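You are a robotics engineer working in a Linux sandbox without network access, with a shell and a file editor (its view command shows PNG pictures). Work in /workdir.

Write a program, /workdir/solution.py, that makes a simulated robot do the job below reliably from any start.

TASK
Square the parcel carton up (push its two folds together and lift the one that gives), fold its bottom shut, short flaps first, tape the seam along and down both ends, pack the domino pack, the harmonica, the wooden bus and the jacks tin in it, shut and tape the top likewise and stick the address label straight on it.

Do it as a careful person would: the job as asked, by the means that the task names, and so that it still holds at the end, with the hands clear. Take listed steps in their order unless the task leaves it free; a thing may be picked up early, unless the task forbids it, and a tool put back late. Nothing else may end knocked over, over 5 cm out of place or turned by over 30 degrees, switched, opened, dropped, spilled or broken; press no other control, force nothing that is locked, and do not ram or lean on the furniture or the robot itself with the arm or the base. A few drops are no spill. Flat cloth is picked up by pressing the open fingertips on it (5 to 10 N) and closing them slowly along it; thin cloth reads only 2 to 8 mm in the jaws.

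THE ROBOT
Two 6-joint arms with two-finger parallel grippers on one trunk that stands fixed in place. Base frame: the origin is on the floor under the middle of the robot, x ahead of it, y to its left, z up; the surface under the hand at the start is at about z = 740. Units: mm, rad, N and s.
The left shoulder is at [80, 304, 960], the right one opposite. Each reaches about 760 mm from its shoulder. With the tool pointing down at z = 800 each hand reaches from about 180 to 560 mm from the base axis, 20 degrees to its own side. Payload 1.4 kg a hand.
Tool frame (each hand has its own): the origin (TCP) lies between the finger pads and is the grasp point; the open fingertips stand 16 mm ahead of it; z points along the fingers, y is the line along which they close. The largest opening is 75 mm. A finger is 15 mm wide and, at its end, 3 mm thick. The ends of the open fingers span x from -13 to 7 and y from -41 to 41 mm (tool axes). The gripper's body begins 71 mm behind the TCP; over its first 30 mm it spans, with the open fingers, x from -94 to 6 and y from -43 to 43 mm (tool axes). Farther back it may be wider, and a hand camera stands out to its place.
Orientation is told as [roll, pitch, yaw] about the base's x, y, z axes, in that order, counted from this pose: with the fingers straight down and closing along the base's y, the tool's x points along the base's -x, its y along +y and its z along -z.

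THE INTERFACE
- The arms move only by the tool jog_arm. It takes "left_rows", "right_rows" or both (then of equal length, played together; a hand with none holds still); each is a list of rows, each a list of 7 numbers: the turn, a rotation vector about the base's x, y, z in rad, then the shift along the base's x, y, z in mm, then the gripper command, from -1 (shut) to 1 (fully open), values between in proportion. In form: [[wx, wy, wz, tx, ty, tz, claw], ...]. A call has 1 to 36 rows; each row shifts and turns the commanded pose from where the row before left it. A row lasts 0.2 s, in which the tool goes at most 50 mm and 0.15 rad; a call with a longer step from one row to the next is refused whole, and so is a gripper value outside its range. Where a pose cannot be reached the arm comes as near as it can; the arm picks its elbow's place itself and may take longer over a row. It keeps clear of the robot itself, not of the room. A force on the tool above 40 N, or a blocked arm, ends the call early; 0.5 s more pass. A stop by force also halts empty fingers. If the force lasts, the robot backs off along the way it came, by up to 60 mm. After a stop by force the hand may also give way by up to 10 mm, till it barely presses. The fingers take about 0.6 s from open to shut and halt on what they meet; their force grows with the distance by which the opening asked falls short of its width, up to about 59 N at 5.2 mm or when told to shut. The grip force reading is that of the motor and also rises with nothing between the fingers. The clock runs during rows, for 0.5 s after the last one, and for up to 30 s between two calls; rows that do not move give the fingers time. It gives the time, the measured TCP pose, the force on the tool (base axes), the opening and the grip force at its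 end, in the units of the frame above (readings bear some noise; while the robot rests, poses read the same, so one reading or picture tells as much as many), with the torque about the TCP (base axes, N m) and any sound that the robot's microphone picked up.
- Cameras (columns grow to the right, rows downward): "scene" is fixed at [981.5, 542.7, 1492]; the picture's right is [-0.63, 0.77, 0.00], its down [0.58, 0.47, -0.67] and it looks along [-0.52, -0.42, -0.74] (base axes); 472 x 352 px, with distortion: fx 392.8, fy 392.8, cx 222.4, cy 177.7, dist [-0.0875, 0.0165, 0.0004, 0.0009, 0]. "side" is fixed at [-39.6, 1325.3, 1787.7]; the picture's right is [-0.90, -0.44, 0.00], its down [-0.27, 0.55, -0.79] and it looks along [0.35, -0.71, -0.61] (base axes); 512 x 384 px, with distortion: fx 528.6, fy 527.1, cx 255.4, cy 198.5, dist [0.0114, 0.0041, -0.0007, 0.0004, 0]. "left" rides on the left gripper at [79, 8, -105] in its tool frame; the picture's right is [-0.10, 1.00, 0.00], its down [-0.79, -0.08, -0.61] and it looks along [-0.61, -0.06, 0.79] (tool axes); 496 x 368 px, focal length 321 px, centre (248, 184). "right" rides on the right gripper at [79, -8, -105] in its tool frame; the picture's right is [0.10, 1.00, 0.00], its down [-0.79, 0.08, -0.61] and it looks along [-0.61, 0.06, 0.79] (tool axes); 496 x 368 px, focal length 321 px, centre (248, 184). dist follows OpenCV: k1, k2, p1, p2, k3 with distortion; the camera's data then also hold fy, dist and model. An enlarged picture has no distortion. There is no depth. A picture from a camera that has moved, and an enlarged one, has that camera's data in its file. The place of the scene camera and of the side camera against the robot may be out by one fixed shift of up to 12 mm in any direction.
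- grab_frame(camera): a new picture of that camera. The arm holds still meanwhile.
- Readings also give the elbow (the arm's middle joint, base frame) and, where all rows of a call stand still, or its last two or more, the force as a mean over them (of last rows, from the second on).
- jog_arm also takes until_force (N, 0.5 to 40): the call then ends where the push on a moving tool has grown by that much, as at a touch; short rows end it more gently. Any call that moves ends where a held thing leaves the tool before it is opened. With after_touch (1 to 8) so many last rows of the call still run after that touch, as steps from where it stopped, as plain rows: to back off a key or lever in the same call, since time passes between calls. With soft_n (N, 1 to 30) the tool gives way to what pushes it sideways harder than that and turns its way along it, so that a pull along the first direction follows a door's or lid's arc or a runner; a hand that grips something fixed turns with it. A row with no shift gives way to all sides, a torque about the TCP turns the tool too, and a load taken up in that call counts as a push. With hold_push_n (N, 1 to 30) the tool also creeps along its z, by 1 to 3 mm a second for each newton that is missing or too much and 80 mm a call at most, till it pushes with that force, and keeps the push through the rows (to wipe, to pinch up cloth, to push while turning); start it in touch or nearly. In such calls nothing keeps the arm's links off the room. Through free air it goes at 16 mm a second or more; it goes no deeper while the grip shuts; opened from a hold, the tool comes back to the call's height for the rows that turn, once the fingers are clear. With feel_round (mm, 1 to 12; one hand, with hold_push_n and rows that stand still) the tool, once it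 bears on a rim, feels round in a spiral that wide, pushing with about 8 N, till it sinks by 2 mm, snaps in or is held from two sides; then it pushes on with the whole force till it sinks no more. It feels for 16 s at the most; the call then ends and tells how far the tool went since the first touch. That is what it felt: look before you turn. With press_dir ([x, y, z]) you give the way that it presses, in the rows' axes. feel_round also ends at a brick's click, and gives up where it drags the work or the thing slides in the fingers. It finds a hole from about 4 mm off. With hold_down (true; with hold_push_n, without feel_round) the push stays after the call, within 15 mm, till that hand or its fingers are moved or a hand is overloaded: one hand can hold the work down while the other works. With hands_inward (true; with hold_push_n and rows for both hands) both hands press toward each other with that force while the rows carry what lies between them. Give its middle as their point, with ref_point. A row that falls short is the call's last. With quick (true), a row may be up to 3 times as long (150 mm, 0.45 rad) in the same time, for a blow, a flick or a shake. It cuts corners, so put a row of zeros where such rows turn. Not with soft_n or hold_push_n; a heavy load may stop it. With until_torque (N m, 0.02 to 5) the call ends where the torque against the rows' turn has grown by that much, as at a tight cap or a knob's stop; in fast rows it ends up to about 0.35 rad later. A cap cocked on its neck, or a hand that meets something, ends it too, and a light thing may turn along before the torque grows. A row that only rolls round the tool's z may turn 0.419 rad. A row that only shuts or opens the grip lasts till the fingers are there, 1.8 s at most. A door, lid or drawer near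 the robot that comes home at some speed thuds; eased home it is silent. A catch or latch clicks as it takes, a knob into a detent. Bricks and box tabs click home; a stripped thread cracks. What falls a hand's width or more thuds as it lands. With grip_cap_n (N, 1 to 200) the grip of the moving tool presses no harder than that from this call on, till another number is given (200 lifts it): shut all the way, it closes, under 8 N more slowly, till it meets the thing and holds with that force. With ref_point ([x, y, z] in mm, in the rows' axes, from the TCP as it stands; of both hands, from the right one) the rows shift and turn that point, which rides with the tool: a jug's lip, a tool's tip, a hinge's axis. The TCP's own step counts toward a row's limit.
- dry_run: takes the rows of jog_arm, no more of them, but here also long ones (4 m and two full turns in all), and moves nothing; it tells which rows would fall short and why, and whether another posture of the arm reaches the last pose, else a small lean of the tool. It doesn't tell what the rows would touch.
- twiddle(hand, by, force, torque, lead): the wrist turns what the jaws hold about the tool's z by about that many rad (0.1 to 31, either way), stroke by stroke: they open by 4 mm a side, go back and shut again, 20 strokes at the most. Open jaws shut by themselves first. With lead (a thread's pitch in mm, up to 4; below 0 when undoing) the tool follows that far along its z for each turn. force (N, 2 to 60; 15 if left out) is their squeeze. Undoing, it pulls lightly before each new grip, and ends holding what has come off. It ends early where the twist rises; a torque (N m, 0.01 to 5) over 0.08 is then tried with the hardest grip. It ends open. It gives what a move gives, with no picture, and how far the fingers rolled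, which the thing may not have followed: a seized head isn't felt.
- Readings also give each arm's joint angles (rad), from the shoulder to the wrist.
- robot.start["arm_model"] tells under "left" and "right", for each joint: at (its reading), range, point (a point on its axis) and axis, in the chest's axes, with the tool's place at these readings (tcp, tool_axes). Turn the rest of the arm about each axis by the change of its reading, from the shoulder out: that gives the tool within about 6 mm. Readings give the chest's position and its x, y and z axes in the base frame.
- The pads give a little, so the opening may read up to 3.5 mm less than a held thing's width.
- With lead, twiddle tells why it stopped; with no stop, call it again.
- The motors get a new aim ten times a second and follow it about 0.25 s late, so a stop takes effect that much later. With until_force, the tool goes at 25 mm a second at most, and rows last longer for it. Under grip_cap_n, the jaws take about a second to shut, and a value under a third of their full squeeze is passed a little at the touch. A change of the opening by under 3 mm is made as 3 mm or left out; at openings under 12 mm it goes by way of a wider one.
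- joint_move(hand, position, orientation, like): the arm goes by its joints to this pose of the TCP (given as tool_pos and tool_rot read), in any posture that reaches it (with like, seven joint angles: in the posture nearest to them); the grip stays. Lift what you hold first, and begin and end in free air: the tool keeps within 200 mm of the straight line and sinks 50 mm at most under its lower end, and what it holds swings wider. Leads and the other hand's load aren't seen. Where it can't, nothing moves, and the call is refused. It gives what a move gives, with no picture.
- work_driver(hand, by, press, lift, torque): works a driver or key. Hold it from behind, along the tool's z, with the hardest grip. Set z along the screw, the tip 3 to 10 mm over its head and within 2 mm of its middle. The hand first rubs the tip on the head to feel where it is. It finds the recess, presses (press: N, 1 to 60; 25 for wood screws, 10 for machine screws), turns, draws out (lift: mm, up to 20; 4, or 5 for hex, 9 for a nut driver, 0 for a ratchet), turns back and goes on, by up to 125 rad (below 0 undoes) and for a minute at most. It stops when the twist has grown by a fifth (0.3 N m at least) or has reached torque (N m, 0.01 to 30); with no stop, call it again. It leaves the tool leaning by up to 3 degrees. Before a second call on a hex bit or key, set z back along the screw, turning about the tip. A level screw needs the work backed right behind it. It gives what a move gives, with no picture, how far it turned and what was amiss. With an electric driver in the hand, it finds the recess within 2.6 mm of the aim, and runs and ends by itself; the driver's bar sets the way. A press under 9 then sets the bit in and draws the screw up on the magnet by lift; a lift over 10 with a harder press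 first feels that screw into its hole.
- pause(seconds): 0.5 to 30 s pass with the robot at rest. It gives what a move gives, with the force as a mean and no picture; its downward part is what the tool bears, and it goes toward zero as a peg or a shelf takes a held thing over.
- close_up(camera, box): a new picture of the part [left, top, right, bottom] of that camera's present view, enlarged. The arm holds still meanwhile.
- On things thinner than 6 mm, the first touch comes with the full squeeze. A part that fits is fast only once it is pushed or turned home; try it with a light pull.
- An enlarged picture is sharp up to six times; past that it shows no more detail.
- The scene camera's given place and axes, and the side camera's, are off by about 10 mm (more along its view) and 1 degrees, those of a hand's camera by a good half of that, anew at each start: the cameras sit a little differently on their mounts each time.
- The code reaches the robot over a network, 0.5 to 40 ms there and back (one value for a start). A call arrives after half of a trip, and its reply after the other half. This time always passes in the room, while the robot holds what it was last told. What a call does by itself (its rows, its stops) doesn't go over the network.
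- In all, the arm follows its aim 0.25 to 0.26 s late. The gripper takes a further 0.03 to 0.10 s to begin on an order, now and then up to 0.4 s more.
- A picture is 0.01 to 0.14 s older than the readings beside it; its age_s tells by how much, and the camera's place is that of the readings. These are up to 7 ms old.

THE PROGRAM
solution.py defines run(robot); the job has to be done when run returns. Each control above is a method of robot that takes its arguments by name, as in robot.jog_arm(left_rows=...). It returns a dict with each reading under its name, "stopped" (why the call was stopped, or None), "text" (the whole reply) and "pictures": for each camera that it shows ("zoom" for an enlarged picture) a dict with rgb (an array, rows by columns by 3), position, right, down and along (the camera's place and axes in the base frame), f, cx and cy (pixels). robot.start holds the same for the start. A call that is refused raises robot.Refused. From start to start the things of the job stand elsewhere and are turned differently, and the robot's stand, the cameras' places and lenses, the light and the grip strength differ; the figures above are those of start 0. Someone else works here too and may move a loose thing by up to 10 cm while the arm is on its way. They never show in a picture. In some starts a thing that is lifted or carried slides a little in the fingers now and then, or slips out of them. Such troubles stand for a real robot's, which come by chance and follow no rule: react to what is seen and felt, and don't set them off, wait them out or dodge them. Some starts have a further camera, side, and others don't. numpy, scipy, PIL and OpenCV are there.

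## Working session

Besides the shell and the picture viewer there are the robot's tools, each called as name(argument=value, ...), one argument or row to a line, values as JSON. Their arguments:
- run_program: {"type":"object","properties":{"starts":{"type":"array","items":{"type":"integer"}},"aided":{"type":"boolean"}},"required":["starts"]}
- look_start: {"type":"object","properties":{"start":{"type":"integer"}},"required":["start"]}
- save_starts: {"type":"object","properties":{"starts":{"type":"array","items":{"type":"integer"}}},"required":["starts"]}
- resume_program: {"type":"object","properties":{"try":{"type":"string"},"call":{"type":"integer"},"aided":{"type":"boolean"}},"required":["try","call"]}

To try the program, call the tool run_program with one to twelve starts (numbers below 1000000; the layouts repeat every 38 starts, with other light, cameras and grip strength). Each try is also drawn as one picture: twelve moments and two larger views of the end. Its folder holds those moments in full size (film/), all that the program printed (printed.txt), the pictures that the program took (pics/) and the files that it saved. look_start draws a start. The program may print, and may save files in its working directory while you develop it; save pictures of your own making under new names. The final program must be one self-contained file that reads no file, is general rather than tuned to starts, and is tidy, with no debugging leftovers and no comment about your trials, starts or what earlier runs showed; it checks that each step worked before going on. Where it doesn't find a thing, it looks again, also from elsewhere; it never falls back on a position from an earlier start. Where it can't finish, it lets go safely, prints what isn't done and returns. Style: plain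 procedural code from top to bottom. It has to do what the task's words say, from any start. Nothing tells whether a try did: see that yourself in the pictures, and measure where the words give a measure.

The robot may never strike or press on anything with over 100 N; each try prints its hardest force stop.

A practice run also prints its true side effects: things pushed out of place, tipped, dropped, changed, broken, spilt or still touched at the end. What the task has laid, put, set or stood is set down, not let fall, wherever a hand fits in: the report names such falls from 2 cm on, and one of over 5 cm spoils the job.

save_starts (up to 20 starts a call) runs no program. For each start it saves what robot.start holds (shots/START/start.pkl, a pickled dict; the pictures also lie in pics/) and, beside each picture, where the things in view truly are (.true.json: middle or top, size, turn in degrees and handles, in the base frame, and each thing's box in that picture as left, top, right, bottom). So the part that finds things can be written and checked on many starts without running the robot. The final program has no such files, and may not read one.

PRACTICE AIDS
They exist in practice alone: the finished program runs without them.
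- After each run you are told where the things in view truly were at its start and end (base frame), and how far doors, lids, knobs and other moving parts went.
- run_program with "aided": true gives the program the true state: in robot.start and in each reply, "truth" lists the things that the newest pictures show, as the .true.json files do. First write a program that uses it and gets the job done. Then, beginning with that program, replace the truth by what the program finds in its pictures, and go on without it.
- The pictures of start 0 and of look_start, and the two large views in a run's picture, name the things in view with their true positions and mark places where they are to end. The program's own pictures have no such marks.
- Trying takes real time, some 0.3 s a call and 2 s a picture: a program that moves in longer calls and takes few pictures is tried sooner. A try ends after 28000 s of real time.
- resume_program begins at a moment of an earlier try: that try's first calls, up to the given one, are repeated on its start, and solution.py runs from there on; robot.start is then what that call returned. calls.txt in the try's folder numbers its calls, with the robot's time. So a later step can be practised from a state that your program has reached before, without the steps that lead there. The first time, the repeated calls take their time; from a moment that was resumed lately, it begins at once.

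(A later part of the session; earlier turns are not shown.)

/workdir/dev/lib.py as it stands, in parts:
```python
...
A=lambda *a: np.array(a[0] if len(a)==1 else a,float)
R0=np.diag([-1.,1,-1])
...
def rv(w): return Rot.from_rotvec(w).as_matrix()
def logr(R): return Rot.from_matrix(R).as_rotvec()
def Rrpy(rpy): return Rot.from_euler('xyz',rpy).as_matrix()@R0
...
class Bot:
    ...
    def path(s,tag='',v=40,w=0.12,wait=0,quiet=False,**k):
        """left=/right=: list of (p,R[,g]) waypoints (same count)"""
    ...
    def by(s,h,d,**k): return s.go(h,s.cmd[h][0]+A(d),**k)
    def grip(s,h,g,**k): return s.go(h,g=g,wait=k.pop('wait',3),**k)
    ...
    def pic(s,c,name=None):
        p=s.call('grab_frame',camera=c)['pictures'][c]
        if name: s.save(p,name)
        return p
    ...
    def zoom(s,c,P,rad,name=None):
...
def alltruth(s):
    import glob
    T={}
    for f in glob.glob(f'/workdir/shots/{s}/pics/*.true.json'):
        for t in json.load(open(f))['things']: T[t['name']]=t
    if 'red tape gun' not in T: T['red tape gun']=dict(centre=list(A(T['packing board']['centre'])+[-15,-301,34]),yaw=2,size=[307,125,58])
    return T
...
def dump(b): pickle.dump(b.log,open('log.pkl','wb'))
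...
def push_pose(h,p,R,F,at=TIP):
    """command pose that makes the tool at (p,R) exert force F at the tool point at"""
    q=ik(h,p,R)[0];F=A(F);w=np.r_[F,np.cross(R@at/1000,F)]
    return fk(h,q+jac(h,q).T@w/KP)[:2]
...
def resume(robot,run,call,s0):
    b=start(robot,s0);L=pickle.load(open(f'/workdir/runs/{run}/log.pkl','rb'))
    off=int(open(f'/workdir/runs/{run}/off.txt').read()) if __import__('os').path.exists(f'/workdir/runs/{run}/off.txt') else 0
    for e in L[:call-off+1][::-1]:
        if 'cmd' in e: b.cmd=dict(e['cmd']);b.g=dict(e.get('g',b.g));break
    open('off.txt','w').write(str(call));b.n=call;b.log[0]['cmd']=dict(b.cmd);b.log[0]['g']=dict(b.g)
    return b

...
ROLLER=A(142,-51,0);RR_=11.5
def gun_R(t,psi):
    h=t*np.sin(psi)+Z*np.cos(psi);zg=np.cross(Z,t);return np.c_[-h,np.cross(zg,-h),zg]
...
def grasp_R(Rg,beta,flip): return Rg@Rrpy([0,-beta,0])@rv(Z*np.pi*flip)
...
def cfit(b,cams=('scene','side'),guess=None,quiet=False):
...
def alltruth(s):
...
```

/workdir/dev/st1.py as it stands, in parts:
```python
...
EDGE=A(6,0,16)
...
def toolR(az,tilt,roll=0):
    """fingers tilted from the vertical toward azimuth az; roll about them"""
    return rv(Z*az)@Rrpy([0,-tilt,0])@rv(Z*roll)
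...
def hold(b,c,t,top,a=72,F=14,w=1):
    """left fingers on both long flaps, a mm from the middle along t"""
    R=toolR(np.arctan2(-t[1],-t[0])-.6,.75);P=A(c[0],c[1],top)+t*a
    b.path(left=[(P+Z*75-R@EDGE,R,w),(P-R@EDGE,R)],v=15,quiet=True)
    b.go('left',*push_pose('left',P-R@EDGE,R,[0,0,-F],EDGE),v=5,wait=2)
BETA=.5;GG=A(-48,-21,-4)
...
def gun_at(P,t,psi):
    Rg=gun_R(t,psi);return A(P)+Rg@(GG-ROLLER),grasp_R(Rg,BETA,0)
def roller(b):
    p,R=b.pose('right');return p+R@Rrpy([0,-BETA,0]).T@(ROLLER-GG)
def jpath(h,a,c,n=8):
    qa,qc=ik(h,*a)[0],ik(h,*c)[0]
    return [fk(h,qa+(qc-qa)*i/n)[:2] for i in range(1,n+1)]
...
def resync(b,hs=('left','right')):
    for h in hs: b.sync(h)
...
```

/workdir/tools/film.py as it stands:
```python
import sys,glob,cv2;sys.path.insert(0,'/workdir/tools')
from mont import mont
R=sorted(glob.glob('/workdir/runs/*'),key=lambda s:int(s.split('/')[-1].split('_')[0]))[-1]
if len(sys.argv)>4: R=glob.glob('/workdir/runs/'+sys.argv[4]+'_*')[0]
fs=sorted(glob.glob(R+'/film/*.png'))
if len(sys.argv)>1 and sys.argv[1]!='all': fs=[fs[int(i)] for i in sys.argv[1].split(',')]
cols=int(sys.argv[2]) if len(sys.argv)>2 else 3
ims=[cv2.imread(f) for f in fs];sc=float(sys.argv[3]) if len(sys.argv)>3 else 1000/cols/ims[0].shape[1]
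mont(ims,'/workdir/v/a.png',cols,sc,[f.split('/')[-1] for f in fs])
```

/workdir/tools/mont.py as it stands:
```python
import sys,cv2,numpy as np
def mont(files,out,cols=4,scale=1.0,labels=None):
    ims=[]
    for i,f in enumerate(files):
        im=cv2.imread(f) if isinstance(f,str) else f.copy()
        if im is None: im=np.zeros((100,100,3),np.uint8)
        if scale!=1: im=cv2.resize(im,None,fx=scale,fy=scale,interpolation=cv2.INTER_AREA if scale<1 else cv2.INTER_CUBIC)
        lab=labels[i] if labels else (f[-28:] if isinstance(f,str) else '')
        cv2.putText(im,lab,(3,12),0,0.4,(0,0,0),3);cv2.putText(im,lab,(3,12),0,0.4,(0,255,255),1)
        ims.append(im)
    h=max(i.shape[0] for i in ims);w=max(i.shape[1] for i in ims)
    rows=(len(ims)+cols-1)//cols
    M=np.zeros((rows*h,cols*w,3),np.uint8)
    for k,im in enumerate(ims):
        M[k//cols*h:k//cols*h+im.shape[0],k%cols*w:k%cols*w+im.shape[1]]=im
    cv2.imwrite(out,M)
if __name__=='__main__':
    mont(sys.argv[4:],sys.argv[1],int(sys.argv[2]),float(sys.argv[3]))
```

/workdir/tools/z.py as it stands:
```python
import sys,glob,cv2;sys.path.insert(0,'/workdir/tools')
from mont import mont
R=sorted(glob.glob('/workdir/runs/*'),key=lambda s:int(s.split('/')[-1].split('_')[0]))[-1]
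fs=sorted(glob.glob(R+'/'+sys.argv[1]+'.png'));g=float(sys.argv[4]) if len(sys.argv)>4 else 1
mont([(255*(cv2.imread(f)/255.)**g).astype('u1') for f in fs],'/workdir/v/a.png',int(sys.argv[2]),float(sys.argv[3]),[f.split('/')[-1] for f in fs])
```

```bash
cd /workdir
cat >> dev/st1.py <<'E'
def take_gun(b,s0=30):
    T=alltruth(s0)['red tape gun'];c,Rg=A(T['centre']),rv(Z*np.radians(T['yaw']));R=grasp_R(Rg,BETA,0);p=c+Rg@GG
    resync(b,['right'])
    b.path(right=[(p+[0,0,170],R,.4),(p+[0,0,70],R),(p,R)],quiet=True);b.grip('right',-1,wait=5,quiet=True)
    b.by('right',[0,0,60],v=15)
def gunT(b,cams=('scene','side','right')):
    for cam in cams:
        b.pic(cam);T={t['name']:t for t in b.last['truth']}
        if 'red tape gun' in T:
            T=T['red tape gun'];print('  GUN',T['centre'],T['yaw'],T['tilt'],T['handles']);return
def tapeT(b):
    for t in b.last.get('truth') or []:
        if 'tape' in t['name'] and 'gun' not in t['name']: print('  TAPE',t)
E
cat > solution.py <<'E'
import sys;sys.path.insert(0,'/workdir/dev')
from st1 import *
def run(robot):
    b=resume(robot,'060_start30',109,30);resync(b)
    c,R,th=cfit(b);t=-R[:,0]*np.sign(R[0,0]);top=c[2]+47.3
    b.path(right=[(b.cmd['right'][0]+[0,-40,40],None),([330,-300,1000],R0)],left=[(b.cmd['left'][0]+[0,0,70],None),(None,None)],quiet=True)
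    hold(b,c,t,top,F=16);cfit(b);print(b.n)
    take_gun(b)
    P=A(c[0],c[1],top-42)-t*(125+12);side=np.cross(Z,t)
    b.by('right',[0,0,180],quiet=True)
    b.path(right=jpath('right',b.cmd['right'],gun_at(P+side*30+Z*85+t*15,t,.7))+[gun_at(P+Z*70,t,.62),gun_at(P+Z*25,t,.45),gun_at(P,t,.25)]);gunT(b);print(roller(b),P);cfit(b)
    b.zoom('side',P,130,'a');b.zoom('scene',P,130,'b');print(b.n)
    dump(b)
E
python dev/mock.py
```

```text
  MARGIN right -0.28 [ 330. -300. 1000.]
mock ok
```

```bash
cd /workdir; sed -i 's/(\[330,-300,1000\],R0)/([400,-300,960],R0)/' solution.py; python dev/mock.py
```

```text
  MARGIN right -0.28 [ 400. -300.  960.]
mock ok
```

resume_program(
  try="060_start30",
  call=109,
  aided=true,
)

```text
start 30: the program ran to its end; ended at 145 s after 3 calls; force stops 0; side effects: none; picture: runs/061_start30/film.png
truly, at the start (base frame, mm): parcel carton middle [455.0, 105.0, 751.0], turned -90.0 degrees; domino pack middle [321.0, 433.0, 763.0], turned -67.0 degrees; parcel carton inside top [415.0, 105.0, 827.0], turned -90.0 degrees; harmonica middle [335.0, 315.0, 759.0], turned -93.0 degrees; wooden bus middle [419.0, -409.0, 764.0], turned 57.0 degrees; jacks tin middle [406.0, 328.0, 763.0], turned -79.0 degrees; address label middle [523.0, 340.0, 824.0], turned -90.0 degrees; parcel carton back bottom flap middle [371.0, -45.0, 760.0], turned to 0.0 degrees (shut 90.0, open 0.0); parcel carton right bottom flap middle [375.0, -80.0, 753.0], turned to -0.0 degrees (shut 90.0, open 0.0); parcel carton front bottom flap middle [371.0, 105.0, 751.0], turned to 0.0 degrees (shut 90.0, open 0.0); parcel carton back wall middle [455.0, -45.0, 760.0], turned to 178.0 degrees (shut 90.0, open 0.0); parcel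 carton left bottom flap middle [375.0, 140.0, 757.0], turned to 0.0 degrees (shut 90.0, open 0.0); parcel carton right wall middle [455.0, -80.0, 753.0], turned to 2.0 degrees (shut 90.0, open 0.0); packing board middle [455.0, 30.0, 744.0], turned -90.0 degrees; parcel carton left wall middle [455.0, 140.0, 757.0], turned to 2.0 degrees (shut 90.0, open 0.0); parcel carton back top flap middle [539.0, -45.0, 760.0], turned to 0.0 degrees (shut 90.0, open 0.0)
truly, at the end (base frame, mm): parcel carton middle [389.0, -20.0, 870.0], turned -169.0 degrees; domino pack middle [321.0, 433.0, 763.0], turned -68.0 degrees; parcel carton inside top [404.0, -95.0, 910.0], turned -169.0 degrees; harmonica middle [335.0, 315.0, 759.0], turned -93.0 degrees; wooden bus middle [419.0, -409.0, 764.0], turned 57.0 degrees; jacks tin middle [406.0, 328.0, 763.0], turned -79.0 degrees; address label middle [523.0, 340.0, 824.0], turned -90.0 degrees; parcel carton back bottom flap middle [407.0, -142.0, 940.0], turned to 52.2 degrees (shut 90.0, open 0.0); parcel carton front bottom flap middle [395.0, -50.0, 939.0], turned to 52.5 degrees (shut 90.0, open 0.0); parcel carton back wall middle [413.0, -172.0, 870.0], turned to 92.6 degrees (shut 90.0, open 0.0); parcel carton right bottom flap middle [329.0, -112.0, 912.0], turned to 90.3 degrees (shut 90.0, open 0.0); parcel carton left bottom flap middle [473.0, -80.0, 910.0], turned to 93.6 degrees (shut 90.0, open 0.0); parcel carton right wall middle [292.0, -118.0, 870.0], turned to 87.4 degrees (shut 90.0, open 0.0); parcel carton back top flap middle [413.0, -171.0, 787.0], turned to 1.9 degrees (shut 90.0, open 0.0); parcel carton left wall middle [511.0, -74.0, 870.0], turned to 87.4 degrees (shut 90.0, open 0.0); red tape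 gun middle [439.0, -271.0, 778.0], turned 2.0 degrees
truly, parts that move: parcel carton back bottom flap turns from 90 (shut) to 0 (open) degrees: 0 at the start, -2.6 to 90.3 on the way, 52.2 at the end; parcel carton right bottom flap turns from 90 (shut) to 0 (open) degrees: -0 at the start, -0 to 90.3 on the way, 90.3 at the end; parcel carton front bottom flap turns from 90 (shut) to 0 (open) degrees: 0 at the start, 0 to 90.4 on the way, 52.5 at the end; parcel carton back wall turns from 90 (shut) to 0 (open) degrees: 178 at the start, 90.3 to 178 on the way, 92.6 at the end; parcel carton left bottom flap turns from 90 (shut) to 0 (open) degrees: 0 at the start, 0 to 93.6 on the way, 93.6 at the end; parcel carton right wall turns from 90 (shut) to 0 (open) degrees: 2 at the start, 2 to 89.7 on the way, 87.4 at the end; parcel carton left wall turns from 90 (shut) to 0 (open) degrees: 2 at the start, 2 to 89.7 on the way, 87.4 at the end; parcel carton back top flap turns from 90 (shut) to 0 (open) degrees: 0 at the start, -1.2 to 8.6 on the way, 1.9 at the end
  CARTON [401.1 -96.  870.4] u [98. 20.  0.] w [   0.   -0. -100.] th 87.4 e1 Kb=52 Kt=2 fb=52 ft=1 lb=94 rb=90
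   UNREACH right [ 421.2 -249.  1001.5] [-0.26, 0.78, 1.15, 1.82, 0.39, -0.7] -0.28
[112] t=144.9  SHORT     l [ 372.5   11.8 1014.5] err [ -1.3   0.3 -37.6] [-0.2 -0.3 -0.1] F [ 0.6 -1.  -1.1] w 0.0 41.7
    r [ 422.6 -220.   976.6] err [22.6 80.  16.6] [71.7 -4.   1.3] F [-3.   1.2  0.6] w 0.0 39.5
    ! right hand out of reach, approached as far as the arm can: row 1 (row 1: joint 4 at its end (1 is at the shoulder); short by 11.0 
arm can: row 1 (row 1: joint 4 at its end (1 is at the shoulder); short by 11.0 mm and 0.0 rad)
```

```bash
cd /workdir; python - <<'E'
s=open('solution.py').read()
s=s.replace("b.path(right=[(b.cmd['right'][0]+[0,-40,40],None),([400,-300,960],R0)],left=[(b.cmd['left'][0]+[0,0,70],None),(None,None)],quiet=True)","b.path(right=jpath('right',b.cmd['right'],(A(380,-300,960),R0),6),left=[(b.cmd['left'][0]+[0,0,70],None)]+[(None,None)]*5,quiet=True)")
open('solution.py','w').write(s)
E
python dev/mock.py
```

```text
mock ok
```

resume_program(
  try="060_start30",
  call=109,
  aided=true,
)

```text
start 30: the program ran to its end; ended at 167 s after 17 calls; force stops 0; side effects: parcel back bottom is still touched; parcel front bottom is still touched; parcel gun is still touched; picture: runs/062_start30/film.png
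truly, at the start (base frame, mm): parcel carton middle [455.0, 105.0, 751.0], turned -90.0 degrees; domino pack middle [321.0, 433.0, 763.0], turned -67.0 degrees; parcel carton inside top [415.0, 105.0, 827.0], turned -90.0 degrees; harmonica middle [335.0, 315.0, 759.0], turned -93.0 degrees; wooden bus middle [419.0, -409.0, 764.0], turned 57.0 degrees; jacks tin middle [406.0, 328.0, 763.0], turned -79.0 degrees; address label middle [523.0, 340.0, 824.0], turned -90.0 degrees; parcel carton back bottom flap middle [371.0, -45.0, 760.0], turned to 0.0 degrees (shut 90.0, open 0.0); parcel carton right bottom flap middle [375.0, -80.0, 753.0], turned to -0.0 degrees (shut 90.0, open 0.0); parcel carton front bottom flap middle [371.0, 105.0, 751.0], turned to 0.0 degrees (shut 90.0, open 0.0); parcel carton back wall middle [455.0, -45.0, 760.0], turned to 178.0 degrees (shut 90.0, open 0.0); parcel carton left bottom flap middle [375.0, 140.0, 757.0], turned to 0.0 degrees (shut 90.0, open 0.0); parcel carton right wall middle [455.0, -80.0, 753.0], turned to 2.0 degrees (shut 90.0, open 0.0); packing board middle [455.0, 30.0, 744.0], turned -90.0 degrees; parcel carton left wall middle [455.0, 140.0, 757.0], turned to 2.0 degrees (shut 90.0, open 0.0); parcel carton back top flap middle [539.0, -45.0, 760.0], turned to 0.0 degrees (shut 90.0, open 0.0)
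truly, at the end (base frame, mm): parcel carton middle [389.0, -16.0, 870.0], turned -168.0 degrees; domino pack middle [321.0, 433.0, 763.0], turned -68.0 degrees; parcel carton inside top [404.0, -91.0, 910.0], turned -168.0 degrees; harmonica middle [335.0, 315.0, 759.0], turned -93.0 degrees; wooden bus middle [419.0, -409.0, 764.0], turned 57.0 degrees; jacks tin middle [406.0, 328.0, 763.0], turned -79.0 degrees; address label middle [523.0, 340.0, 824.0], turned -90.0 degrees; parcel carton right bottom flap middle [331.0, -107.0, 912.0], turned to 90.4 degrees (shut 90.0, open 0.0); parcel carton right wall middle [293.0, -114.0, 870.0], turned to 88.8 degrees (shut 90.0, open 0.0); red tape gun middle [541.0, -62.0, 1024.0], turned 20.0 degrees; parcel carton back bottom flap middle [409.0, -130.0, 916.0], turned to 90.3 degrees (shut 90.0, open 0.0); parcel carton front bottom flap middle [396.0, -54.0, 916.0], turned to 90.3 degrees (shut 90.0, open 0.0); parcel carton back wall middle [417.0, -167.0, 870.0], turned to 91.2 degrees (shut 90.0, open 0.0); parcel carton right top flap middle [293.0, -114.0, 790.0], turned to 0.0 degrees (shut 90.0, open 0.0); parcel carton left bottom flap middle [475.0, -76.0, 910.0], turned to 93.6 degrees (shut 90.0, open 0.0); parcel carton back top flap middle [417.0, -166.0, 787.0], turned to 1.9 degrees (shut 90.0, open 0.0)
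truly, parts that move: parcel carton back bottom flap turns from 90 (shut) to 0 (open) degrees: 0 at the start, 0 to 90.3 on the way, 90.3 at the end; parcel carton right bottom flap turns from 90 (shut) to 0 (open) degrees: -0 at the start, -0 to 90.4 on the way, 90.4 at the end; parcel carton front bottom flap turns from 90 (shut) to 0 (open) degrees: 0 at the start, 0 to 90.3 on the way, 90.3 at the end; parcel carton back wall turns from 90 (shut) to 0 (open) degrees: 178 at the start, 91.2 to 178 on the way, 91.2 at the end; parcel carton left bottom flap turns from 90 (shut) to 0 (open) degrees: 0 at the start, 0 to 93.6 on the way, 93.6 at the end; parcel carton right wall turns from 90 (shut) to 0 (open) degrees: 2 at the start, 2 to 88.8 on the way, 88.8 at the end; parcel carton left wall turns from 90 (shut) to 0 (open) degrees: 2 at the start, 2 to 87.4 on the way, 87.4 at the end; parcel carton back top flap turns from 90 (shut) to 0 (open) degrees: 0 at the start, 0 to 2 on the way, 1.9 at the end
  CARTON [401.1 -96.  870.4] u [98. 20.  0.] w [   0.   -0. -100.] th 87.4 e1 Kb=52 Kt=2 fb=52 ft=1 lb=94 rb=90
[114] t=154.3      l [ 323.2 -112.6  928.2] err [ 27.  -38.9  33.8] [-11.6  -7.9   1.6] F [ 0.6 -0.3 20. ] w 74.7 0.1
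  CARTON [400.8 -94.  870.4] u [98. 20.  0.] w [   0.    0. -100.] th 87.4 e1 Kb=90 Kt=0 fb=89 ft=2 lb=94 rb=90 rt=0
116
[119] t=160.2      r [ 380.1 -294.5  827.3] err [-12.7  -0.8  -6.7] [-0.2  2.7 -0. ] F [ 0.1 -0.2 -5.3] w 21.8 53.8
[121] t=166.7      r [ 514.5  -69.8 1055.6] err [ -2.5  -1.3 -11.6] [-3.6  1.8 -0.5] F [-0.5 -1.1 -3.8] w 21.8 54.1
  GUN [541.0, -62.0, 1026.0] 19.0 92 [[500.0, -74.0, 1111.0]]
[526.9 -82.2 864. ] [535.4 -68.8 875.7]
  CARTON [402.8 -91.5 870.4] u [98. 20.  0.] w [   0.    0. -100.] th 88.8 e1 Kb=90 Kt=2 fb=90 lb=94 rb=90 rt=0
126
```

```bash
cd /workdir; python tools/z.py '[ab]' 2 1; cp v/a.png v/b.png; python tools/film.py 11 1 1.6
```

```text
(no output)
```

View /workdir/v/b.png

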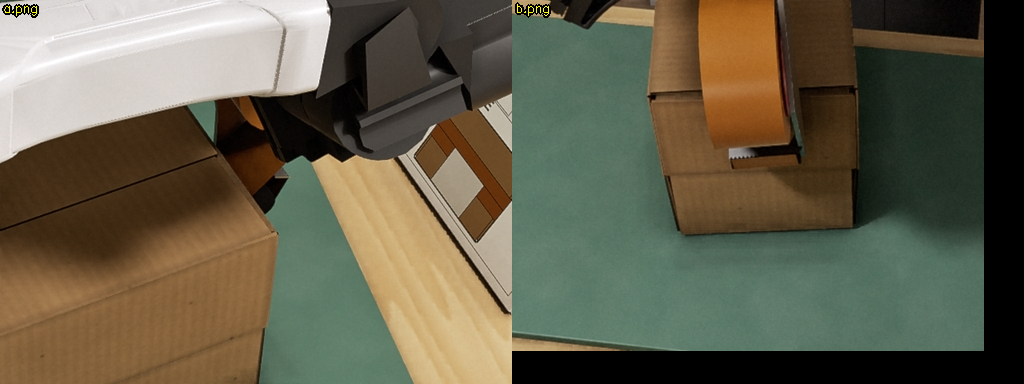

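View /workdir/runs/062_start30/film.png

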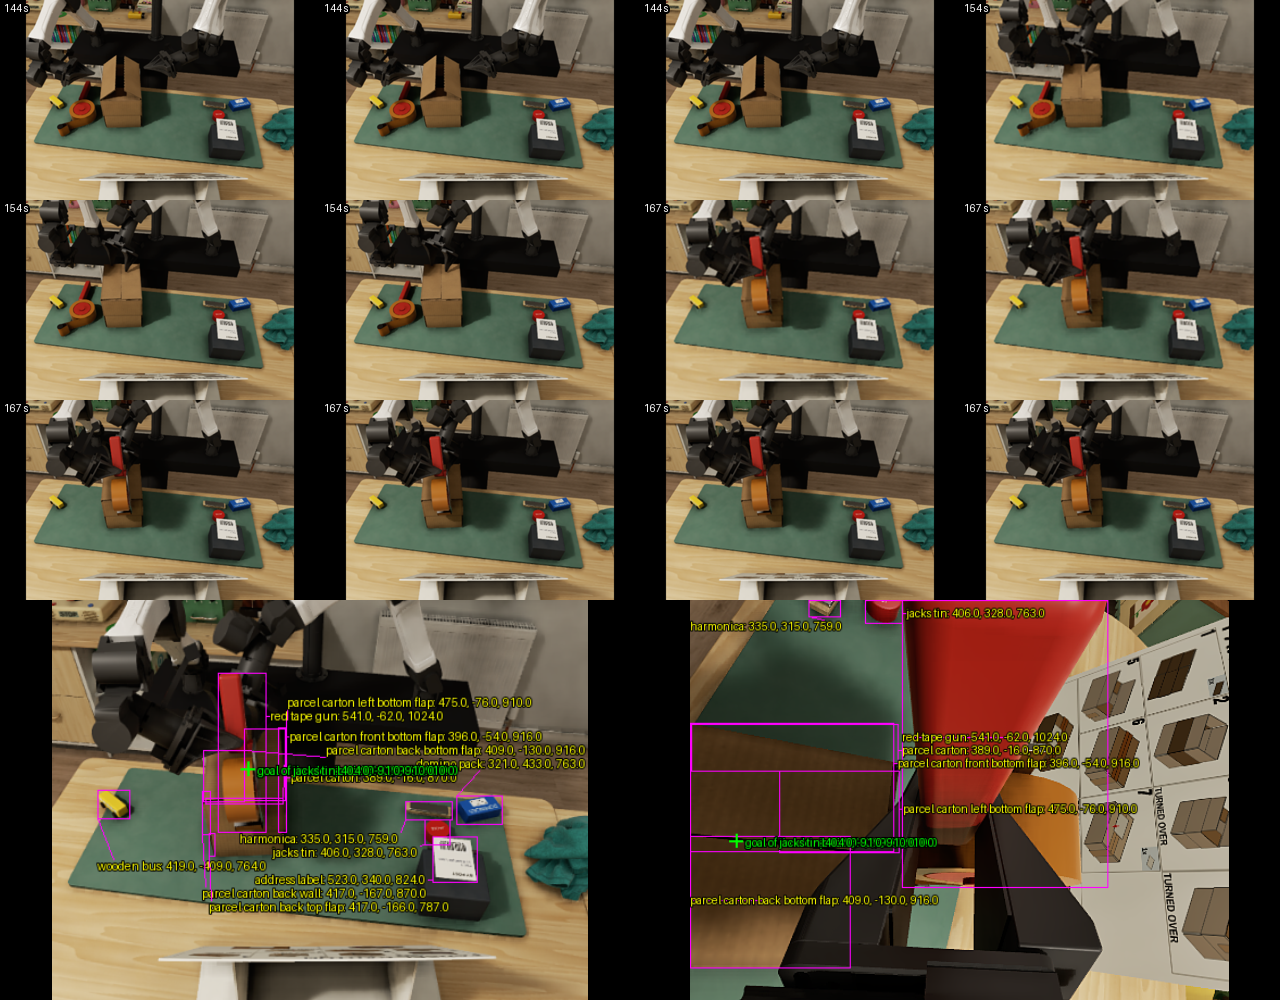

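```bash
cd /workdir; cat >> dev/st1.py <<'E'
def gun_pred(b):
    p,R=b.pose('right');Rg=R@Rrpy([0,-BETA,0]).T;return p-Rg@GG,Rg
class Gun:
    """roller servo: keeps an offset between wanted and commanded hand pose"""
    def __init__(s,b,t): s.b=b;s.t=t;s.dp=np.zeros(3);s.dr=np.zeros(3);s.n=np.cross(Z,t)
    def pose(s,P,psi):
        p,R=gun_at(P,s.t,psi);return p+s.dp,rv(s.dr)@R
    def learn(s):
        pc,Rc=s.b.cmd['right'];pm,Rm=s.b.pose('right');s.dp=pc-pm;s.dr=logr(Rc@Rm.T)
    def go(s,L,**k):
        W=[]
        for P,psi,F in L:
            p,R=s.pose(P,psi)
            W.append(push_pose('right',p,R,A(F),Rrpy([0,-BETA,0]).T@(ROLLER-GG)) if np.any(F) else (p,R))
        return s.b.path(right=W,**k)
def where(b,c,t,top):
    d=roller(b)-A(c[0],c[1],top);Rg=gun_pred(b)[1]
    print('  ROLLER along %.1f side %.1f up %.1f psi %.2f roll %.2f yaw %.2f'%(d@t,d@np.cross(Z,t),d[2],np.arctan2(-Rg[:,0]@t,-Rg[2,0]),Rg[2,2],Rg[:,2]@t),'F',A(b.s['right_force']))
E
cat > solution.py <<'E'
import sys;sys.path.insert(0,'/workdir/dev')
from st1 import *
def run(robot):
    b=resume(robot,'062_start30',126,30)
    c,R,th=cfit(b);t=-R[:,0]*np.sign(R[0,0]);top=c[2]+47.3
    G=Gun(b,t);at=lambda a,z:A(c[0],c[1],top+z)+t*a;O=0*Z
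    G.learn();G.go([(at(-137,-42),.25,O)],quiet=True);where(b,c,t,top);gunT(b);g,Rg=gun_pred(b);print(g,g+Rg@A(-92,-21,0))
    G.learn();G.go([(at(-125,-42),.25,t*5)],v=4,wait=3,quiet=True);where(b,c,t,top);print(b.last['text'][-300:]);b.zoom('scene',at(-125,-30),90,'a');tapeT(b)
    G.go([(at(-125,-20),.3,t*5),(at(-125,0),.4,t*5)],v=5,quiet=True);where(b,c,t,top);b.zoom('scene',at(-125,-30),90,'b');tapeT(b);print(b.n)
    G.go([(at(-121,8),.5,t*3-Z*3),(at(-112,11.5),.6,-Z*6),(at(-70,11.5),.65,-Z*6)],v=5,quiet=True);where(b,c,t,top);b.zoom('scene',at(-125,-30),90,'c');tapeT(b);cfit(b)
    b.pic('right','d');print([t['name'] for t in b.last['truth']]);print(b.n)
    dump(b)
E
python dev/mock.py
```

```text
  MARGIN right 0.02 [ 495.2  -65.9 1066. ]
  MARGIN right 0.02 [ 467.5  -71.4 1103.6]
  GAP 35 [ 323.7 -110.8  927.7] [ 382.5  -94.  1077.2]
mock ok
```

resume_program(
  try="062_start30",
  call=126,
  aided=true,
)

```text
start 30: the program ran to its end; ended at 178 s after 13 calls; force stops 0; side effects: parcel back bottom is still touched; parcel front bottom is still touched; parcel gun is still touched; picture: runs/063_start30/film.png
truly, at the start (base frame, mm): parcel carton middle [455.0, 105.0, 751.0], turned -90.0 degrees; domino pack middle [321.0, 433.0, 763.0], turned -67.0 degrees; parcel carton inside top [415.0, 105.0, 827.0], turned -90.0 degrees; harmonica middle [335.0, 315.0, 759.0], turned -93.0 degrees; wooden bus middle [419.0, -409.0, 764.0], turned 57.0 degrees; jacks tin middle [406.0, 328.0, 763.0], turned -79.0 degrees; address label middle [523.0, 340.0, 824.0], turned -90.0 degrees; parcel carton back bottom flap middle [371.0, -45.0, 760.0], turned to 0.0 degrees (shut 90.0, open 0.0); parcel carton right bottom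 flap middle [375.0, -80.0, 753.0], turned to -0.0 degrees (shut 90.0, open 0.0); parcel carton front bottom flap middle [371.0, 105.0, 751.0], turned to 0.0 degrees (shut 90.0, open 0.0); parcel carton back wall middle [455.0, -45.0, 760.0], turned to 178.0 degrees (shut 90.0, open 0.0); parcel carton left bottom flap middle [375.0, 140.0, 757.0], turned to 0.0 degrees (shut 90.0, open 0.0); parcel carton right wall middle [455.0, -80.0, 753.0], turned to 2.0 degrees (shut 90.0, open 0.0); packing board middle [455.0, 30.0, 744.0], turned -90.0 degrees; parcel carton left wall middle [455.0, 140.0, 757.0], turned to 2.0 degrees (shut 90.0, open 0.0); parcel carton back top flap middle [539.0, -45.0, 760.0], turned to 0.0 degrees (shut 90.0, open 0.0)
truly, at the end (base frame, mm): parcel carton middle [388.0, -17.0, 870.0], turned -168.0 degrees; domino pack middle [321.0, 433.0, 763.0], turned -68.0 degrees; parcel carton inside top [403.0, -92.0, 910.0], turned -168.0 degrees; harmonica middle [335.0, 315.0, 759.0], turned -93.0 degrees; wooden bus middle [419.0, -409.0, 764.0], turned 57.0 degrees; jacks tin middle [406.0, 328.0, 763.0], turned -79.0 degrees; address label middle [523.0, 340.0, 824.0], turned -90.0 degrees; parcel carton right bottom flap middle [330.0, -108.0, 911.0], turned to 91.9 degrees (shut 90.0, open 0.0); parcel carton right wall middle [293.0, -115.0, 870.0], turned to 88.8 degrees (shut 90.0, open 0.0); red tape gun middle [419.0, -76.0, 1073.0], turned 20.0 degrees; parcel carton back bottom flap middle [408.0, -131.0, 916.0], turned to 90.4 degrees (shut 90.0, open 0.0); parcel carton front bottom flap middle [396.0, -54.0, 916.0], turned to 90.5 degrees (shut 90.0, open 0.0); parcel carton back wall middle [416.0, -168.0, 870.0], turned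 to 91.2 degrees (shut 90.0, open 0.0); parcel carton right top flap middle [293.0, -115.0, 790.0], turned to 0.0 degrees (shut 90.0, open 0.0); parcel carton left bottom flap middle [474.0, -77.0, 910.0], turned to 93.6 degrees (shut 90.0, open 0.0); parcel carton back top flap middle [416.0, -167.0, 787.0], turned to 2.1 degrees (shut 90.0, open 0.0)
truly, parts that move: parcel carton back bottom flap turns from 90 (shut) to 0 (open) degrees: 0 at the start, 0 to 90.4 on the way, 90.4 at the end; parcel carton right bottom flap turns from 90 (shut) to 0 (open) degrees: -0 at the start, -0 to 91.9 on the way, 91.9 at the end; parcel carton front bottom flap turns from 90 (shut) to 0 (open) degrees: 0 at the start, 0 to 90.5 on the way, 90.5 at the end; parcel carton back wall turns from 90 (shut) to 0 (open) degrees: 178 at the start, 91.2 to 178 on the way, 91.2 at the end; parcel carton left bottom flap turns from 90 (shut) to 0 (open) degrees: 0 at the start, 0 to 93.6 on the way, 93.6 at the end; parcel carton right wall turns from 90 (shut) to 0 (open) degrees: 2 at the start, 2 to 88.8 on the way, 88.8 at the end; parcel carton left wall turns from 90 (shut) to 0 (open) degrees: 2 at the start, 2 to 87.4 on the way, 87.4 at the end; parcel carton back top flap turns from 90 (shut) to 0 (open) degrees: 0 at the start, 0 to 2.1 on the way, 2.1 at the end
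  CARTON [402.8 -91.5 870.4] u [98. 20.  0.] w [   0.    0. -100.] th 88.8 e1 Kb=90 Kt=2 fb=90 ft=3 lb=94 rb=90 rt=0
  ROLLER along -138.6 side 4.5 up -43.5 psi 0.25 roll 0.02 yaw 0.00 F [-1.2  0.1 -2.7]
  GUN [543.0, -55.0, 1026.0] 27.0 95 [[502.0, -71.0, 1111.0]]
[ 553.   -62.7 1024.5] [ 510.5  -70.  1108.4]
  ROLLER along -123.0 side 1.8 up -47.1 psi 0.23 roll 0.01 yaw 0.01 F [ 8.   0.9 -5.1]

right_gripper_force: 54.0
right_joint angles: [0.145, 0.85, 0.0, 0.792, 1.361, 0.496, 1.47]
right_elbow: [275.9, -268.8, 1133.8]
right joints allow a turn about the tool's z of: [0.524, -0.175]
chest position: [-0.0, 0.1, 959.8]
chest axes: [[1.0, 0.0, 0.0], [0.0, 1.0, -0.0001], [0.0, 0.0001, 1.0]]
  ROLLER along -120.7 side -0.0 up -3.9 psi 0.37 roll -0.00 yaw 0.02 F [ 2.7  0.7 -3.4]
134
  ROLLER along -66.6 side 1.4 up 4.0 psi 0.61 roll -0.01 yaw 0.03 F [2.2 0.2 2.5]
  CARTON [402.  -92.5 870.4] u [98. 20.  0.] w [   0.    0. -100.] th 88.8 e1 Kb=90 Kt=2 fb=90 ft=2 lb=94 rb=92 rt=0
['parcel carton', 'domino pack', 'parcel carton inside', 'harmonica', 'wooden bus', 'jacks tin', 'address label', 'parcel carton right bottom flap', 'parcel carton right wall', 'red tape gun', 'parcel carton back bottom flap', 'parcel carton front bottom flap', 'parcel carton back wall', 'parcel carton right top flap', 'parcel carton left bottom flap', 'parcel carton back top flap']
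139
```

```bash
cd /workdir; python tools/z.py '[abcd]' 2 1
```

```text
(no output)
```

View /workdir/v/a.png

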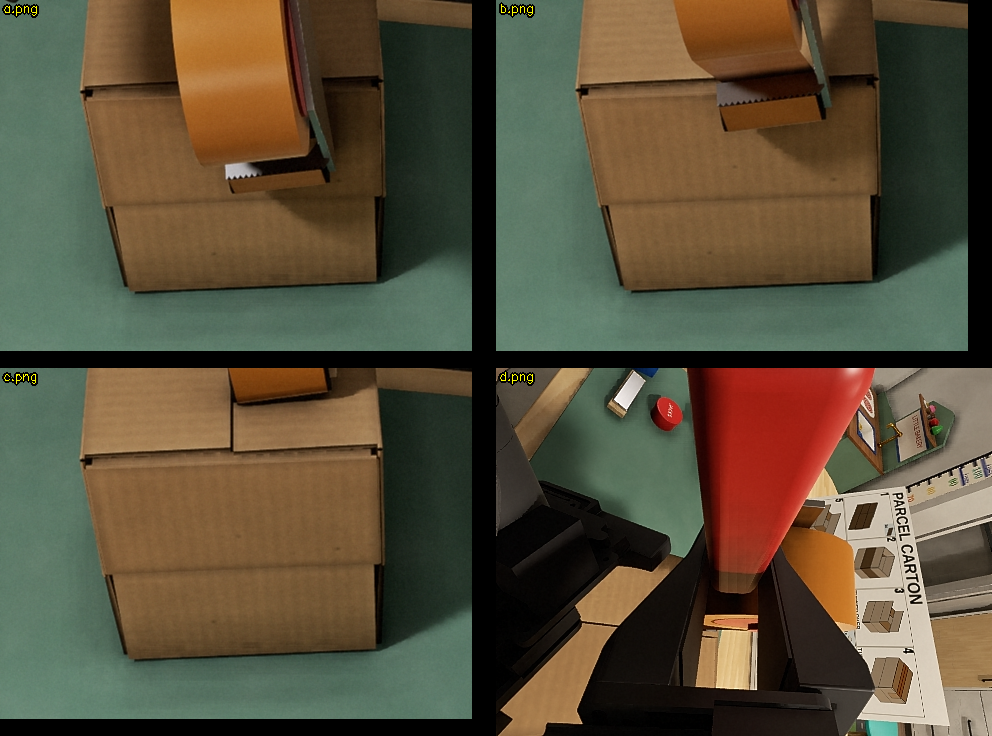

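```bash
cd /workdir; python -c "
import sys;sys.path.insert(0,'dev')
from lib import *
for s in(30,0,5):
  T=alltruth(s)['red tape gun'];print(T,rv(-Z*np.radians(T['yaw']))@(A(T['handles'][0])-T['centre']))
"; cat >> dev/st1.py <<'E'
HANDLE=A(-92,-21,-3)
def gun_true(b,cams=('right','scene','side')):
    from scipy.optimize import least_squares
    for cam in cams:
        b.pic(cam);T={t['name']:t for t in b.last['truth']}
        if 'red tape gun' in T: break
    T=T['red tape gun'];c=A(T['centre']);R1=gun_pred(b)[1]
    def f(w):
        R=rv(w)@R1;yaw=np.radians(T['yaw'])
        return np.r_[c+R@HANDLE-A(T['handles'][0]),(np.degrees(np.arccos(R[2,2]))-T['tilt'])*1.5,(R[1,0]*np.cos(yaw)-R[0,0]*np.sin(yaw))*100,w*3]
    w=least_squares(f,np.zeros(3)).x;return c,rv(w)@R1
class Gun:
    """roller servo: keeps an offset between wanted and commanded hand pose"""
    def __init__(s,b,c,t,top):
        s.b=b;s.t=t;s.dp=np.zeros(3);s.dr=np.zeros(3);s.n=np.cross(Z,t);s.o=A(c[0],c[1],top);s.Q=Rrpy([0,-BETA,0]).T;s.r=s.Q@(ROLLER-GG)
    def calib(s):
        c,Rg=gun_true(s.b);p,R=s.b.pose('right');Q=R.T@Rg;r=R.T@(c+Rg@ROLLER-p);print('  calib',r-s.r,np.degrees(logr(Q@s.Q.T)));s.Q,s.r=Q,r
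    def at(s,a,z,side=0): return s.o+s.t*a+Z*z+s.n*side
    def pose(s,P,psi):
        R=gun_R(s.t,psi)@s.Q.T;return P-R@s.r+s.dp,rv(s.dr)@R
    def learn(s):
        pc,Rc=s.b.cmd['right'];pm,Rm=s.b.pose('right');s.dp=pc-pm;s.dr=logr(Rc@Rm.T)
    def W(s,L):
        W=[]
        for a,z,psi,fa,fz in L:
            p,R=s.pose(s.at(a,z),psi)
            W.append(push_pose('right',p,R,s.t*fa+Z*fz,s.r) if fa or fz else (p,R))
        return W
    def go(s,L,**k):
        r=s.b.path(right=s.W(L),quiet=True,**k);s.where();return r
    def where(s,true=False):
        p,R=s.b.pose('right');d=p+R@s.r-s.o;Rg=R@s.Q;t=s.t
        if true: c,Rg=gun_true(s.b);d=c+Rg@ROLLER-s.o
        print('  [%d] %s along %.1f side %.1f up %.1f psi %.2f roll %.2f yaw %.2f'%(s.b.n,'TRUE  ' if true else 'ROLLER',d@t,d@s.n,d[2],np.arctan2(-Rg[:,0]@t,-Rg[2,0]),Rg[2,2],Rg[:,2]@t),'F',A(s.b.s['right_force']))
E
cat > solution.py <<'E'
import sys;sys.path.insert(0,'/workdir/dev')
from st1 import *
def run(robot):
    b=resume(robot,'062_start30',126,30)
    c,R,th=cfit(b);t=-R[:,0]*np.sign(R[0,0]);top=c[2]+47.3
    G=Gun(b,c,t,top)
    for i in range(2):
        G.calib();G.learn();G.go([(-135,-42,.25,0,0)])
    G.where(1);G.learn();G.go([(-125,-42,.25,6,0)],v=4,wait=3);G.where(1);b.zoom('scene',G.at(-125,-30),90,'a')
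    G.go([(-125,-20,.3,6,0),(-125,0,.38,6,0)],v=5);G.where(1);b.zoom('scene',G.at(-125,-30),90,'b')
    G.go([(-121,8,.5,4,-4),(-112,11.5,.6,0,-7),(-75,11.5,.65,0,-7)],v=5);G.where(1);b.zoom('scene',G.at(-125,-30),90,'c');cfit(b)
    b.zoom('side',G.at(-125,-30),90,'d');tapeT(b)
    dump(b)
E
```

```text
Traceback (most recent call last):
  File "<string>", line 5, in <module>
    T=alltruth(s)['red tape gun'];print(T,rv(-Z*np.radians(T['yaw']))@(A(T['handles'][0])-T['centre']))
                                                                         ~^^^^^^^^^^^
KeyError: 'handles'
```

resume_program(
  try="062_start30",
  call=126,
  aided=true,
)

```text
start 30: the program ran to its end; ended at 178 s after 19 calls; force stops 0; side effects: parcel back bottom is still touched; parcel front bottom is still touched; parcel gun is still touched; picture: runs/064_start30/film.png
truly, at the start (base frame, mm): parcel carton middle [455.0, 105.0, 751.0], turned -90.0 degrees; domino pack middle [321.0, 433.0, 763.0], turned -67.0 degrees; parcel carton inside top [415.0, 105.0, 827.0], turned -90.0 degrees; harmonica middle [335.0, 315.0, 759.0], turned -93.0 degrees; wooden bus middle [419.0, -409.0, 764.0], turned 57.0 degrees; jacks tin middle [406.0, 328.0, 763.0], turned -79.0 degrees; address label middle [523.0, 340.0, 824.0], turned -90.0 degrees; parcel carton back bottom flap middle [371.0, -45.0, 760.0], turned to 0.0 degrees (shut 90.0, open 0.0); parcel carton right bottom flap middle [375.0, -80.0, 753.0], turned to -0.0 degrees (shut 90.0, open 0.0); parcel carton front bottom flap middle [371.0, 105.0, 751.0], turned to 0.0 degrees (shut 90.0, open 0.0); parcel carton back wall middle [455.0, -45.0, 760.0], turned to 178.0 degrees (shut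 90.0, open 0.0); parcel carton left bottom flap middle [375.0, 140.0, 757.0], turned to 0.0 degrees (shut 90.0, open 0.0); parcel carton right wall middle [455.0, -80.0, 753.0], turned to 2.0 degrees (shut 90.0, open 0.0); packing board middle [455.0, 30.0, 744.0], turned -90.0 degrees; parcel carton left wall middle [455.0, 140.0, 757.0], turned to 2.0 degrees (shut 90.0, open 0.0); parcel carton back top flap middle [539.0, -45.0, 760.0], turned to 0.0 degrees (shut 90.0, open 0.0)
truly, at the end (base frame, mm): parcel carton middle [388.0, -17.0, 870.0], turned -168.0 degrees; domino pack middle [321.0, 433.0, 763.0], turned -68.0 degrees; parcel carton inside top [404.0, -93.0, 910.0], turned -168.0 degrees; harmonica middle [335.0, 315.0, 759.0], turned -93.0 degrees; wooden bus middle [419.0, -409.0, 764.0], turned 57.0 degrees; jacks tin middle [406.0, 328.0, 763.0], turned -79.0 degrees; address label middle [523.0, 340.0, 824.0], turned -90.0 degrees; parcel carton right bottom flap middle [330.0, -108.0, 912.0], turned to 90.5 degrees (shut 90.0, open 0.0); parcel carton right wall middle [293.0, -115.0, 870.0], turned to 88.7 degrees (shut 90.0, open 0.0); red tape gun middle [432.0, -84.0, 1072.0], turned 8.0 degrees; parcel carton back bottom flap middle [408.0, -131.0, 916.0], turned to 90.4 degrees (shut 90.0, open 0.0); parcel carton front bottom flap middle [396.0, -55.0, 916.0], turned to 90.3 degrees (shut 90.0, open 0.0); parcel carton back wall middle [416.0, -169.0, 870.0], turned to 91.3 degrees (shut 90.0, open 0.0); parcel carton right top flap middle [293.0, -115.0, 790.0], turned to 0.0 degrees (shut 90.0, open 0.0); parcel carton left bottom flap middle [474.0, -78.0, 910.0], turned to 93.6 degrees (shut 90.0, open 0.0); parcel carton back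 top flap middle [416.0, -167.0, 787.0], turned to 2.2 degrees (shut 90.0, open 0.0)
truly, parts that move: parcel carton back bottom flap turns from 90 (shut) to 0 (open) degrees: 0 at the start, 0 to 90.4 on the way, 90.4 at the end; parcel carton right bottom flap turns from 90 (shut) to 0 (open) degrees: -0 at the start, -0 to 90.5 on the way, 90.5 at the end; parcel carton front bottom flap turns from 90 (shut) to 0 (open) degrees: 0 at the start, 0 to 90.3 on the way, 90.3 at the end; parcel carton back wall turns from 90 (shut) to 0 (open) degrees: 178 at the start, 91.2 to 178 on the way, 91.3 at the end; parcel carton left bottom flap turns from 90 (shut) to 0 (open) degrees: 0 at the start, 0 to 93.6 on the way, 93.6 at the end; parcel carton right wall turns from 90 (shut) to 0 (open) degrees: 2 at the start, 2 to 88.8 on the way, 88.7 at the end; parcel carton left wall turns from 90 (shut) to 0 (open) degrees: 2 at the start, 2 to 2 on the way, 2 at the end; parcel carton back top flap turns from 90 (shut) to 0 (open) degrees: 0 at the start, 0 to 2.2 on the way, 2.2 at the end
  CARTON [402.8 -91.5 870.4] u [98. 20.  0.] w [   0.    0. -100.] th 88.8 e1 Kb=90 Kt=2 fb=90 lb=94 rb=90 rt=0
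  calib [15.9  0.3 13.7] [ 3.   5.8 -3.3]
  [130] ROLLER along -133.9 side -0.6 up -47.3 psi 0.24 roll -0.01 yaw 0.01 F [ 2.4  0.  -4.7]
  calib [ -4.2 -12.2   4.7] [0.8 0.4 2.5]
  [132] ROLLER along -136.2 side 0.9 up -37.5 psi 0.25 roll 0.00 yaw 0.00 F [-4.6 -0.6 -4.8]
  [133] TRUE   along -137.6 side -1.0 up -33.1 psi 0.26 roll -0.01 yaw 0.03 F [-4.6 -0.6 -4.8]
  [134] ROLLER along -110.6 side -2.6 up -44.0 psi 0.20 roll -0.00 yaw 0.00 F [ 7.6  0.8 -3.2]
  [135] TRUE   along -119.6 side -3.7 up -40.7 psi 0.23 roll -0.01 yaw 0.02 F [ 7.6  0.8 -3.2]
  [137] ROLLER along -104.7 side -9.1 up -0.7 psi 0.30 roll -0.03 yaw 0.00 F [ 7.1  0.7 -1.1]
  [138] TRUE   along -111.5 side -11.2 up 5.5 psi 0.33 roll -0.04 yaw 0.03 F [ 7.1  0.7 -1.1]
  [140] ROLLER along -67.8 side 5.6 up -3.2 psi 0.59 roll 0.02 yaw 0.03 F [2.3 0.5 1.1]
  [141] TRUE   along -69.7 side -0.9 up 8.7 psi 0.61 roll -0.01 yaw 0.06 F [2.3 0.5 1.1]
  CARTON [402.3 -93.  870.4] u [98. 20.  0.] w [   0.   -0. -100.] th 88.7 e1 Kb=90 Kt=2 fb=90 lb=94 rb=90 rt=0
```

```bash
cd /workdir; python tools/z.py '[abcd]' 2 1;python -c "
import sys;sys.path.insert(0,'dev')
from lib import *
for s in range(0,12):
  T=alltruth(s)['red tape gun']
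  if 'handles' in T: print(T['size'],T['yaw'],rv(-Z*np.radians(T['yaw']))@(A(T['handles'][0])-T['centre']))
"
```

```text
[307.0, 125.0, 58.0] 3.0 [-93.  -17.2   0. ]
[307.0, 125.0, 58.0] 2.0 [-93.7 -17.7   0. ]
[307.0, 125.0, 58.0] 3.0 [-94.  -17.1   0. ]
```

View /workdir/v/a.png

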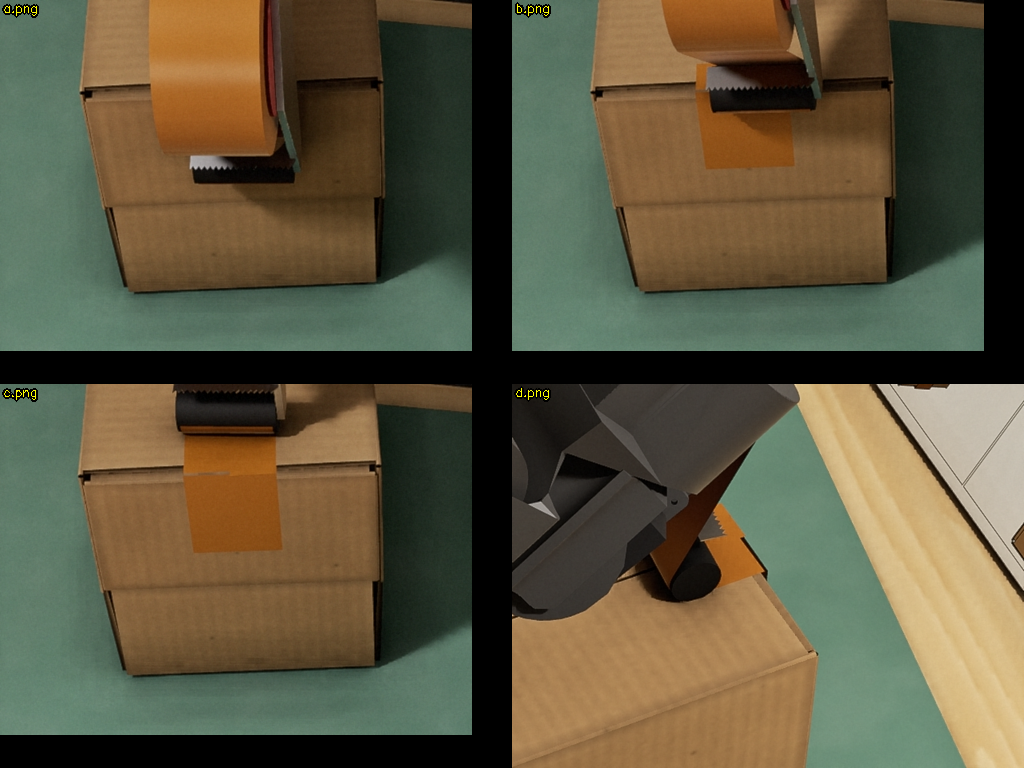

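```bash
cd /workdir; sed -i 's/HANDLE=A(-92,-21,-3)/HANDLE=A(-93.5,-17.3,0)/' dev/st1.py
cat > solution.py <<'E'
import sys;sys.path.insert(0,'/workdir/dev')
from st1 import *
def run(robot):
    b=resume(robot,'064_start30',145,30)
    c,R,th=cfit(b);t=-R[:,0]*np.sign(R[0,0]);top=c[2]+47.3
    G=Gun(b,c,t,top);G.calib();G.dp=A(3,1,12);G.dr=np.radians([3.6,-1.8,.5]);G.where()
    az=np.arctan2(-t[1],-t[0])
    def L(a,side,d,F):
        R=toolR(az-d,.75);return push_pose('left',G.at(a,0,side)-R@EDGE,R,[0,0,-F],EDGE)
    b.path(left=[L(72,-25,.7,14)+(0,),L(60,-50,.9,14)+(-1,),L(30,-56,1.2,14),L(-20,-56,1.4,14)],v=12);cfit(b)
    G.go([(-30,11.5,.65,0,-7),(10,11.5,.65,0,-7)],v=8);G.where(1);cfit(b)
    G.go([(50,11.5,.65,0,-7),(100,11.5,.7,0,-7)],v=8);G.where(1);b.zoom('scene',G.at(0,0),150,'a')
    G.go([(112,11.5,.7,0,-6),(121,8,.7,-4,-4),(125,0,.7,-5,0),(125,-20,.7,-5,0),(125,-42,.7,-5,0)],v=5);G.where(1);cfit(b);b.zoom('side',G.at(125,-20),100,'b')
    for psi in(.55,.42):
        G.go([(125,-42,psi,-5,0)],v=5,w=.05,wait=2);G.where(1);print([l for l in b.log[-2].keys() if 'sound' in l]);b.zoom('side',G.at(125,-20),100,'c%d'%(psi*100))
    dump(b)
E
python dev/mock.py
```

```text
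Traceback (most recent call last):
  File "/workdir/dev/mock.py", line 28, in <module>
    os.chdir('/tmp');G={};exec(src,G);sys.stdout=open('/tmp/mock.txt','w');G['run'](M());print('mock ok',file=sys.stderr)
                                                                           ~~~~~~~~^^^^^
  File "<string>", line 6, in run
  File "/workdir/dev/st1.py", line 295, in calib
    c,Rg=gun_true(s.b);p,R=s.b.pose('right');Q=R.T@Rg;r=R.T@(c+Rg@ROLLER-p);print('  calib',r-s.r,np.degrees(logr(Q@s.Q.T)));s.Q,s.r=Q,r
         ~~~~~~~~^^^^^
  File "/workdir/dev/st1.py", line 289, in gun_true
    w=least_squares(f,np.zeros(3)).x;return c,rv(w)@R1
      ~~~~~~~~~~~~~^^^^^^^^^^^^^^^
  File "/workdir/dev/st1.py", line 288, in f
    return np.r_[c+R@HANDLE-A(T['handles'][0]),(np.degrees(np.arccos(R[2,2]))-T['tilt'])*1.5,(R[1,0]*np.cos(yaw)-R[0,0]*np.sin(yaw))*100,w*3]
                              ~~~~~~~~~~~~^^^
TypeError: 'int' object is not subscriptable
```

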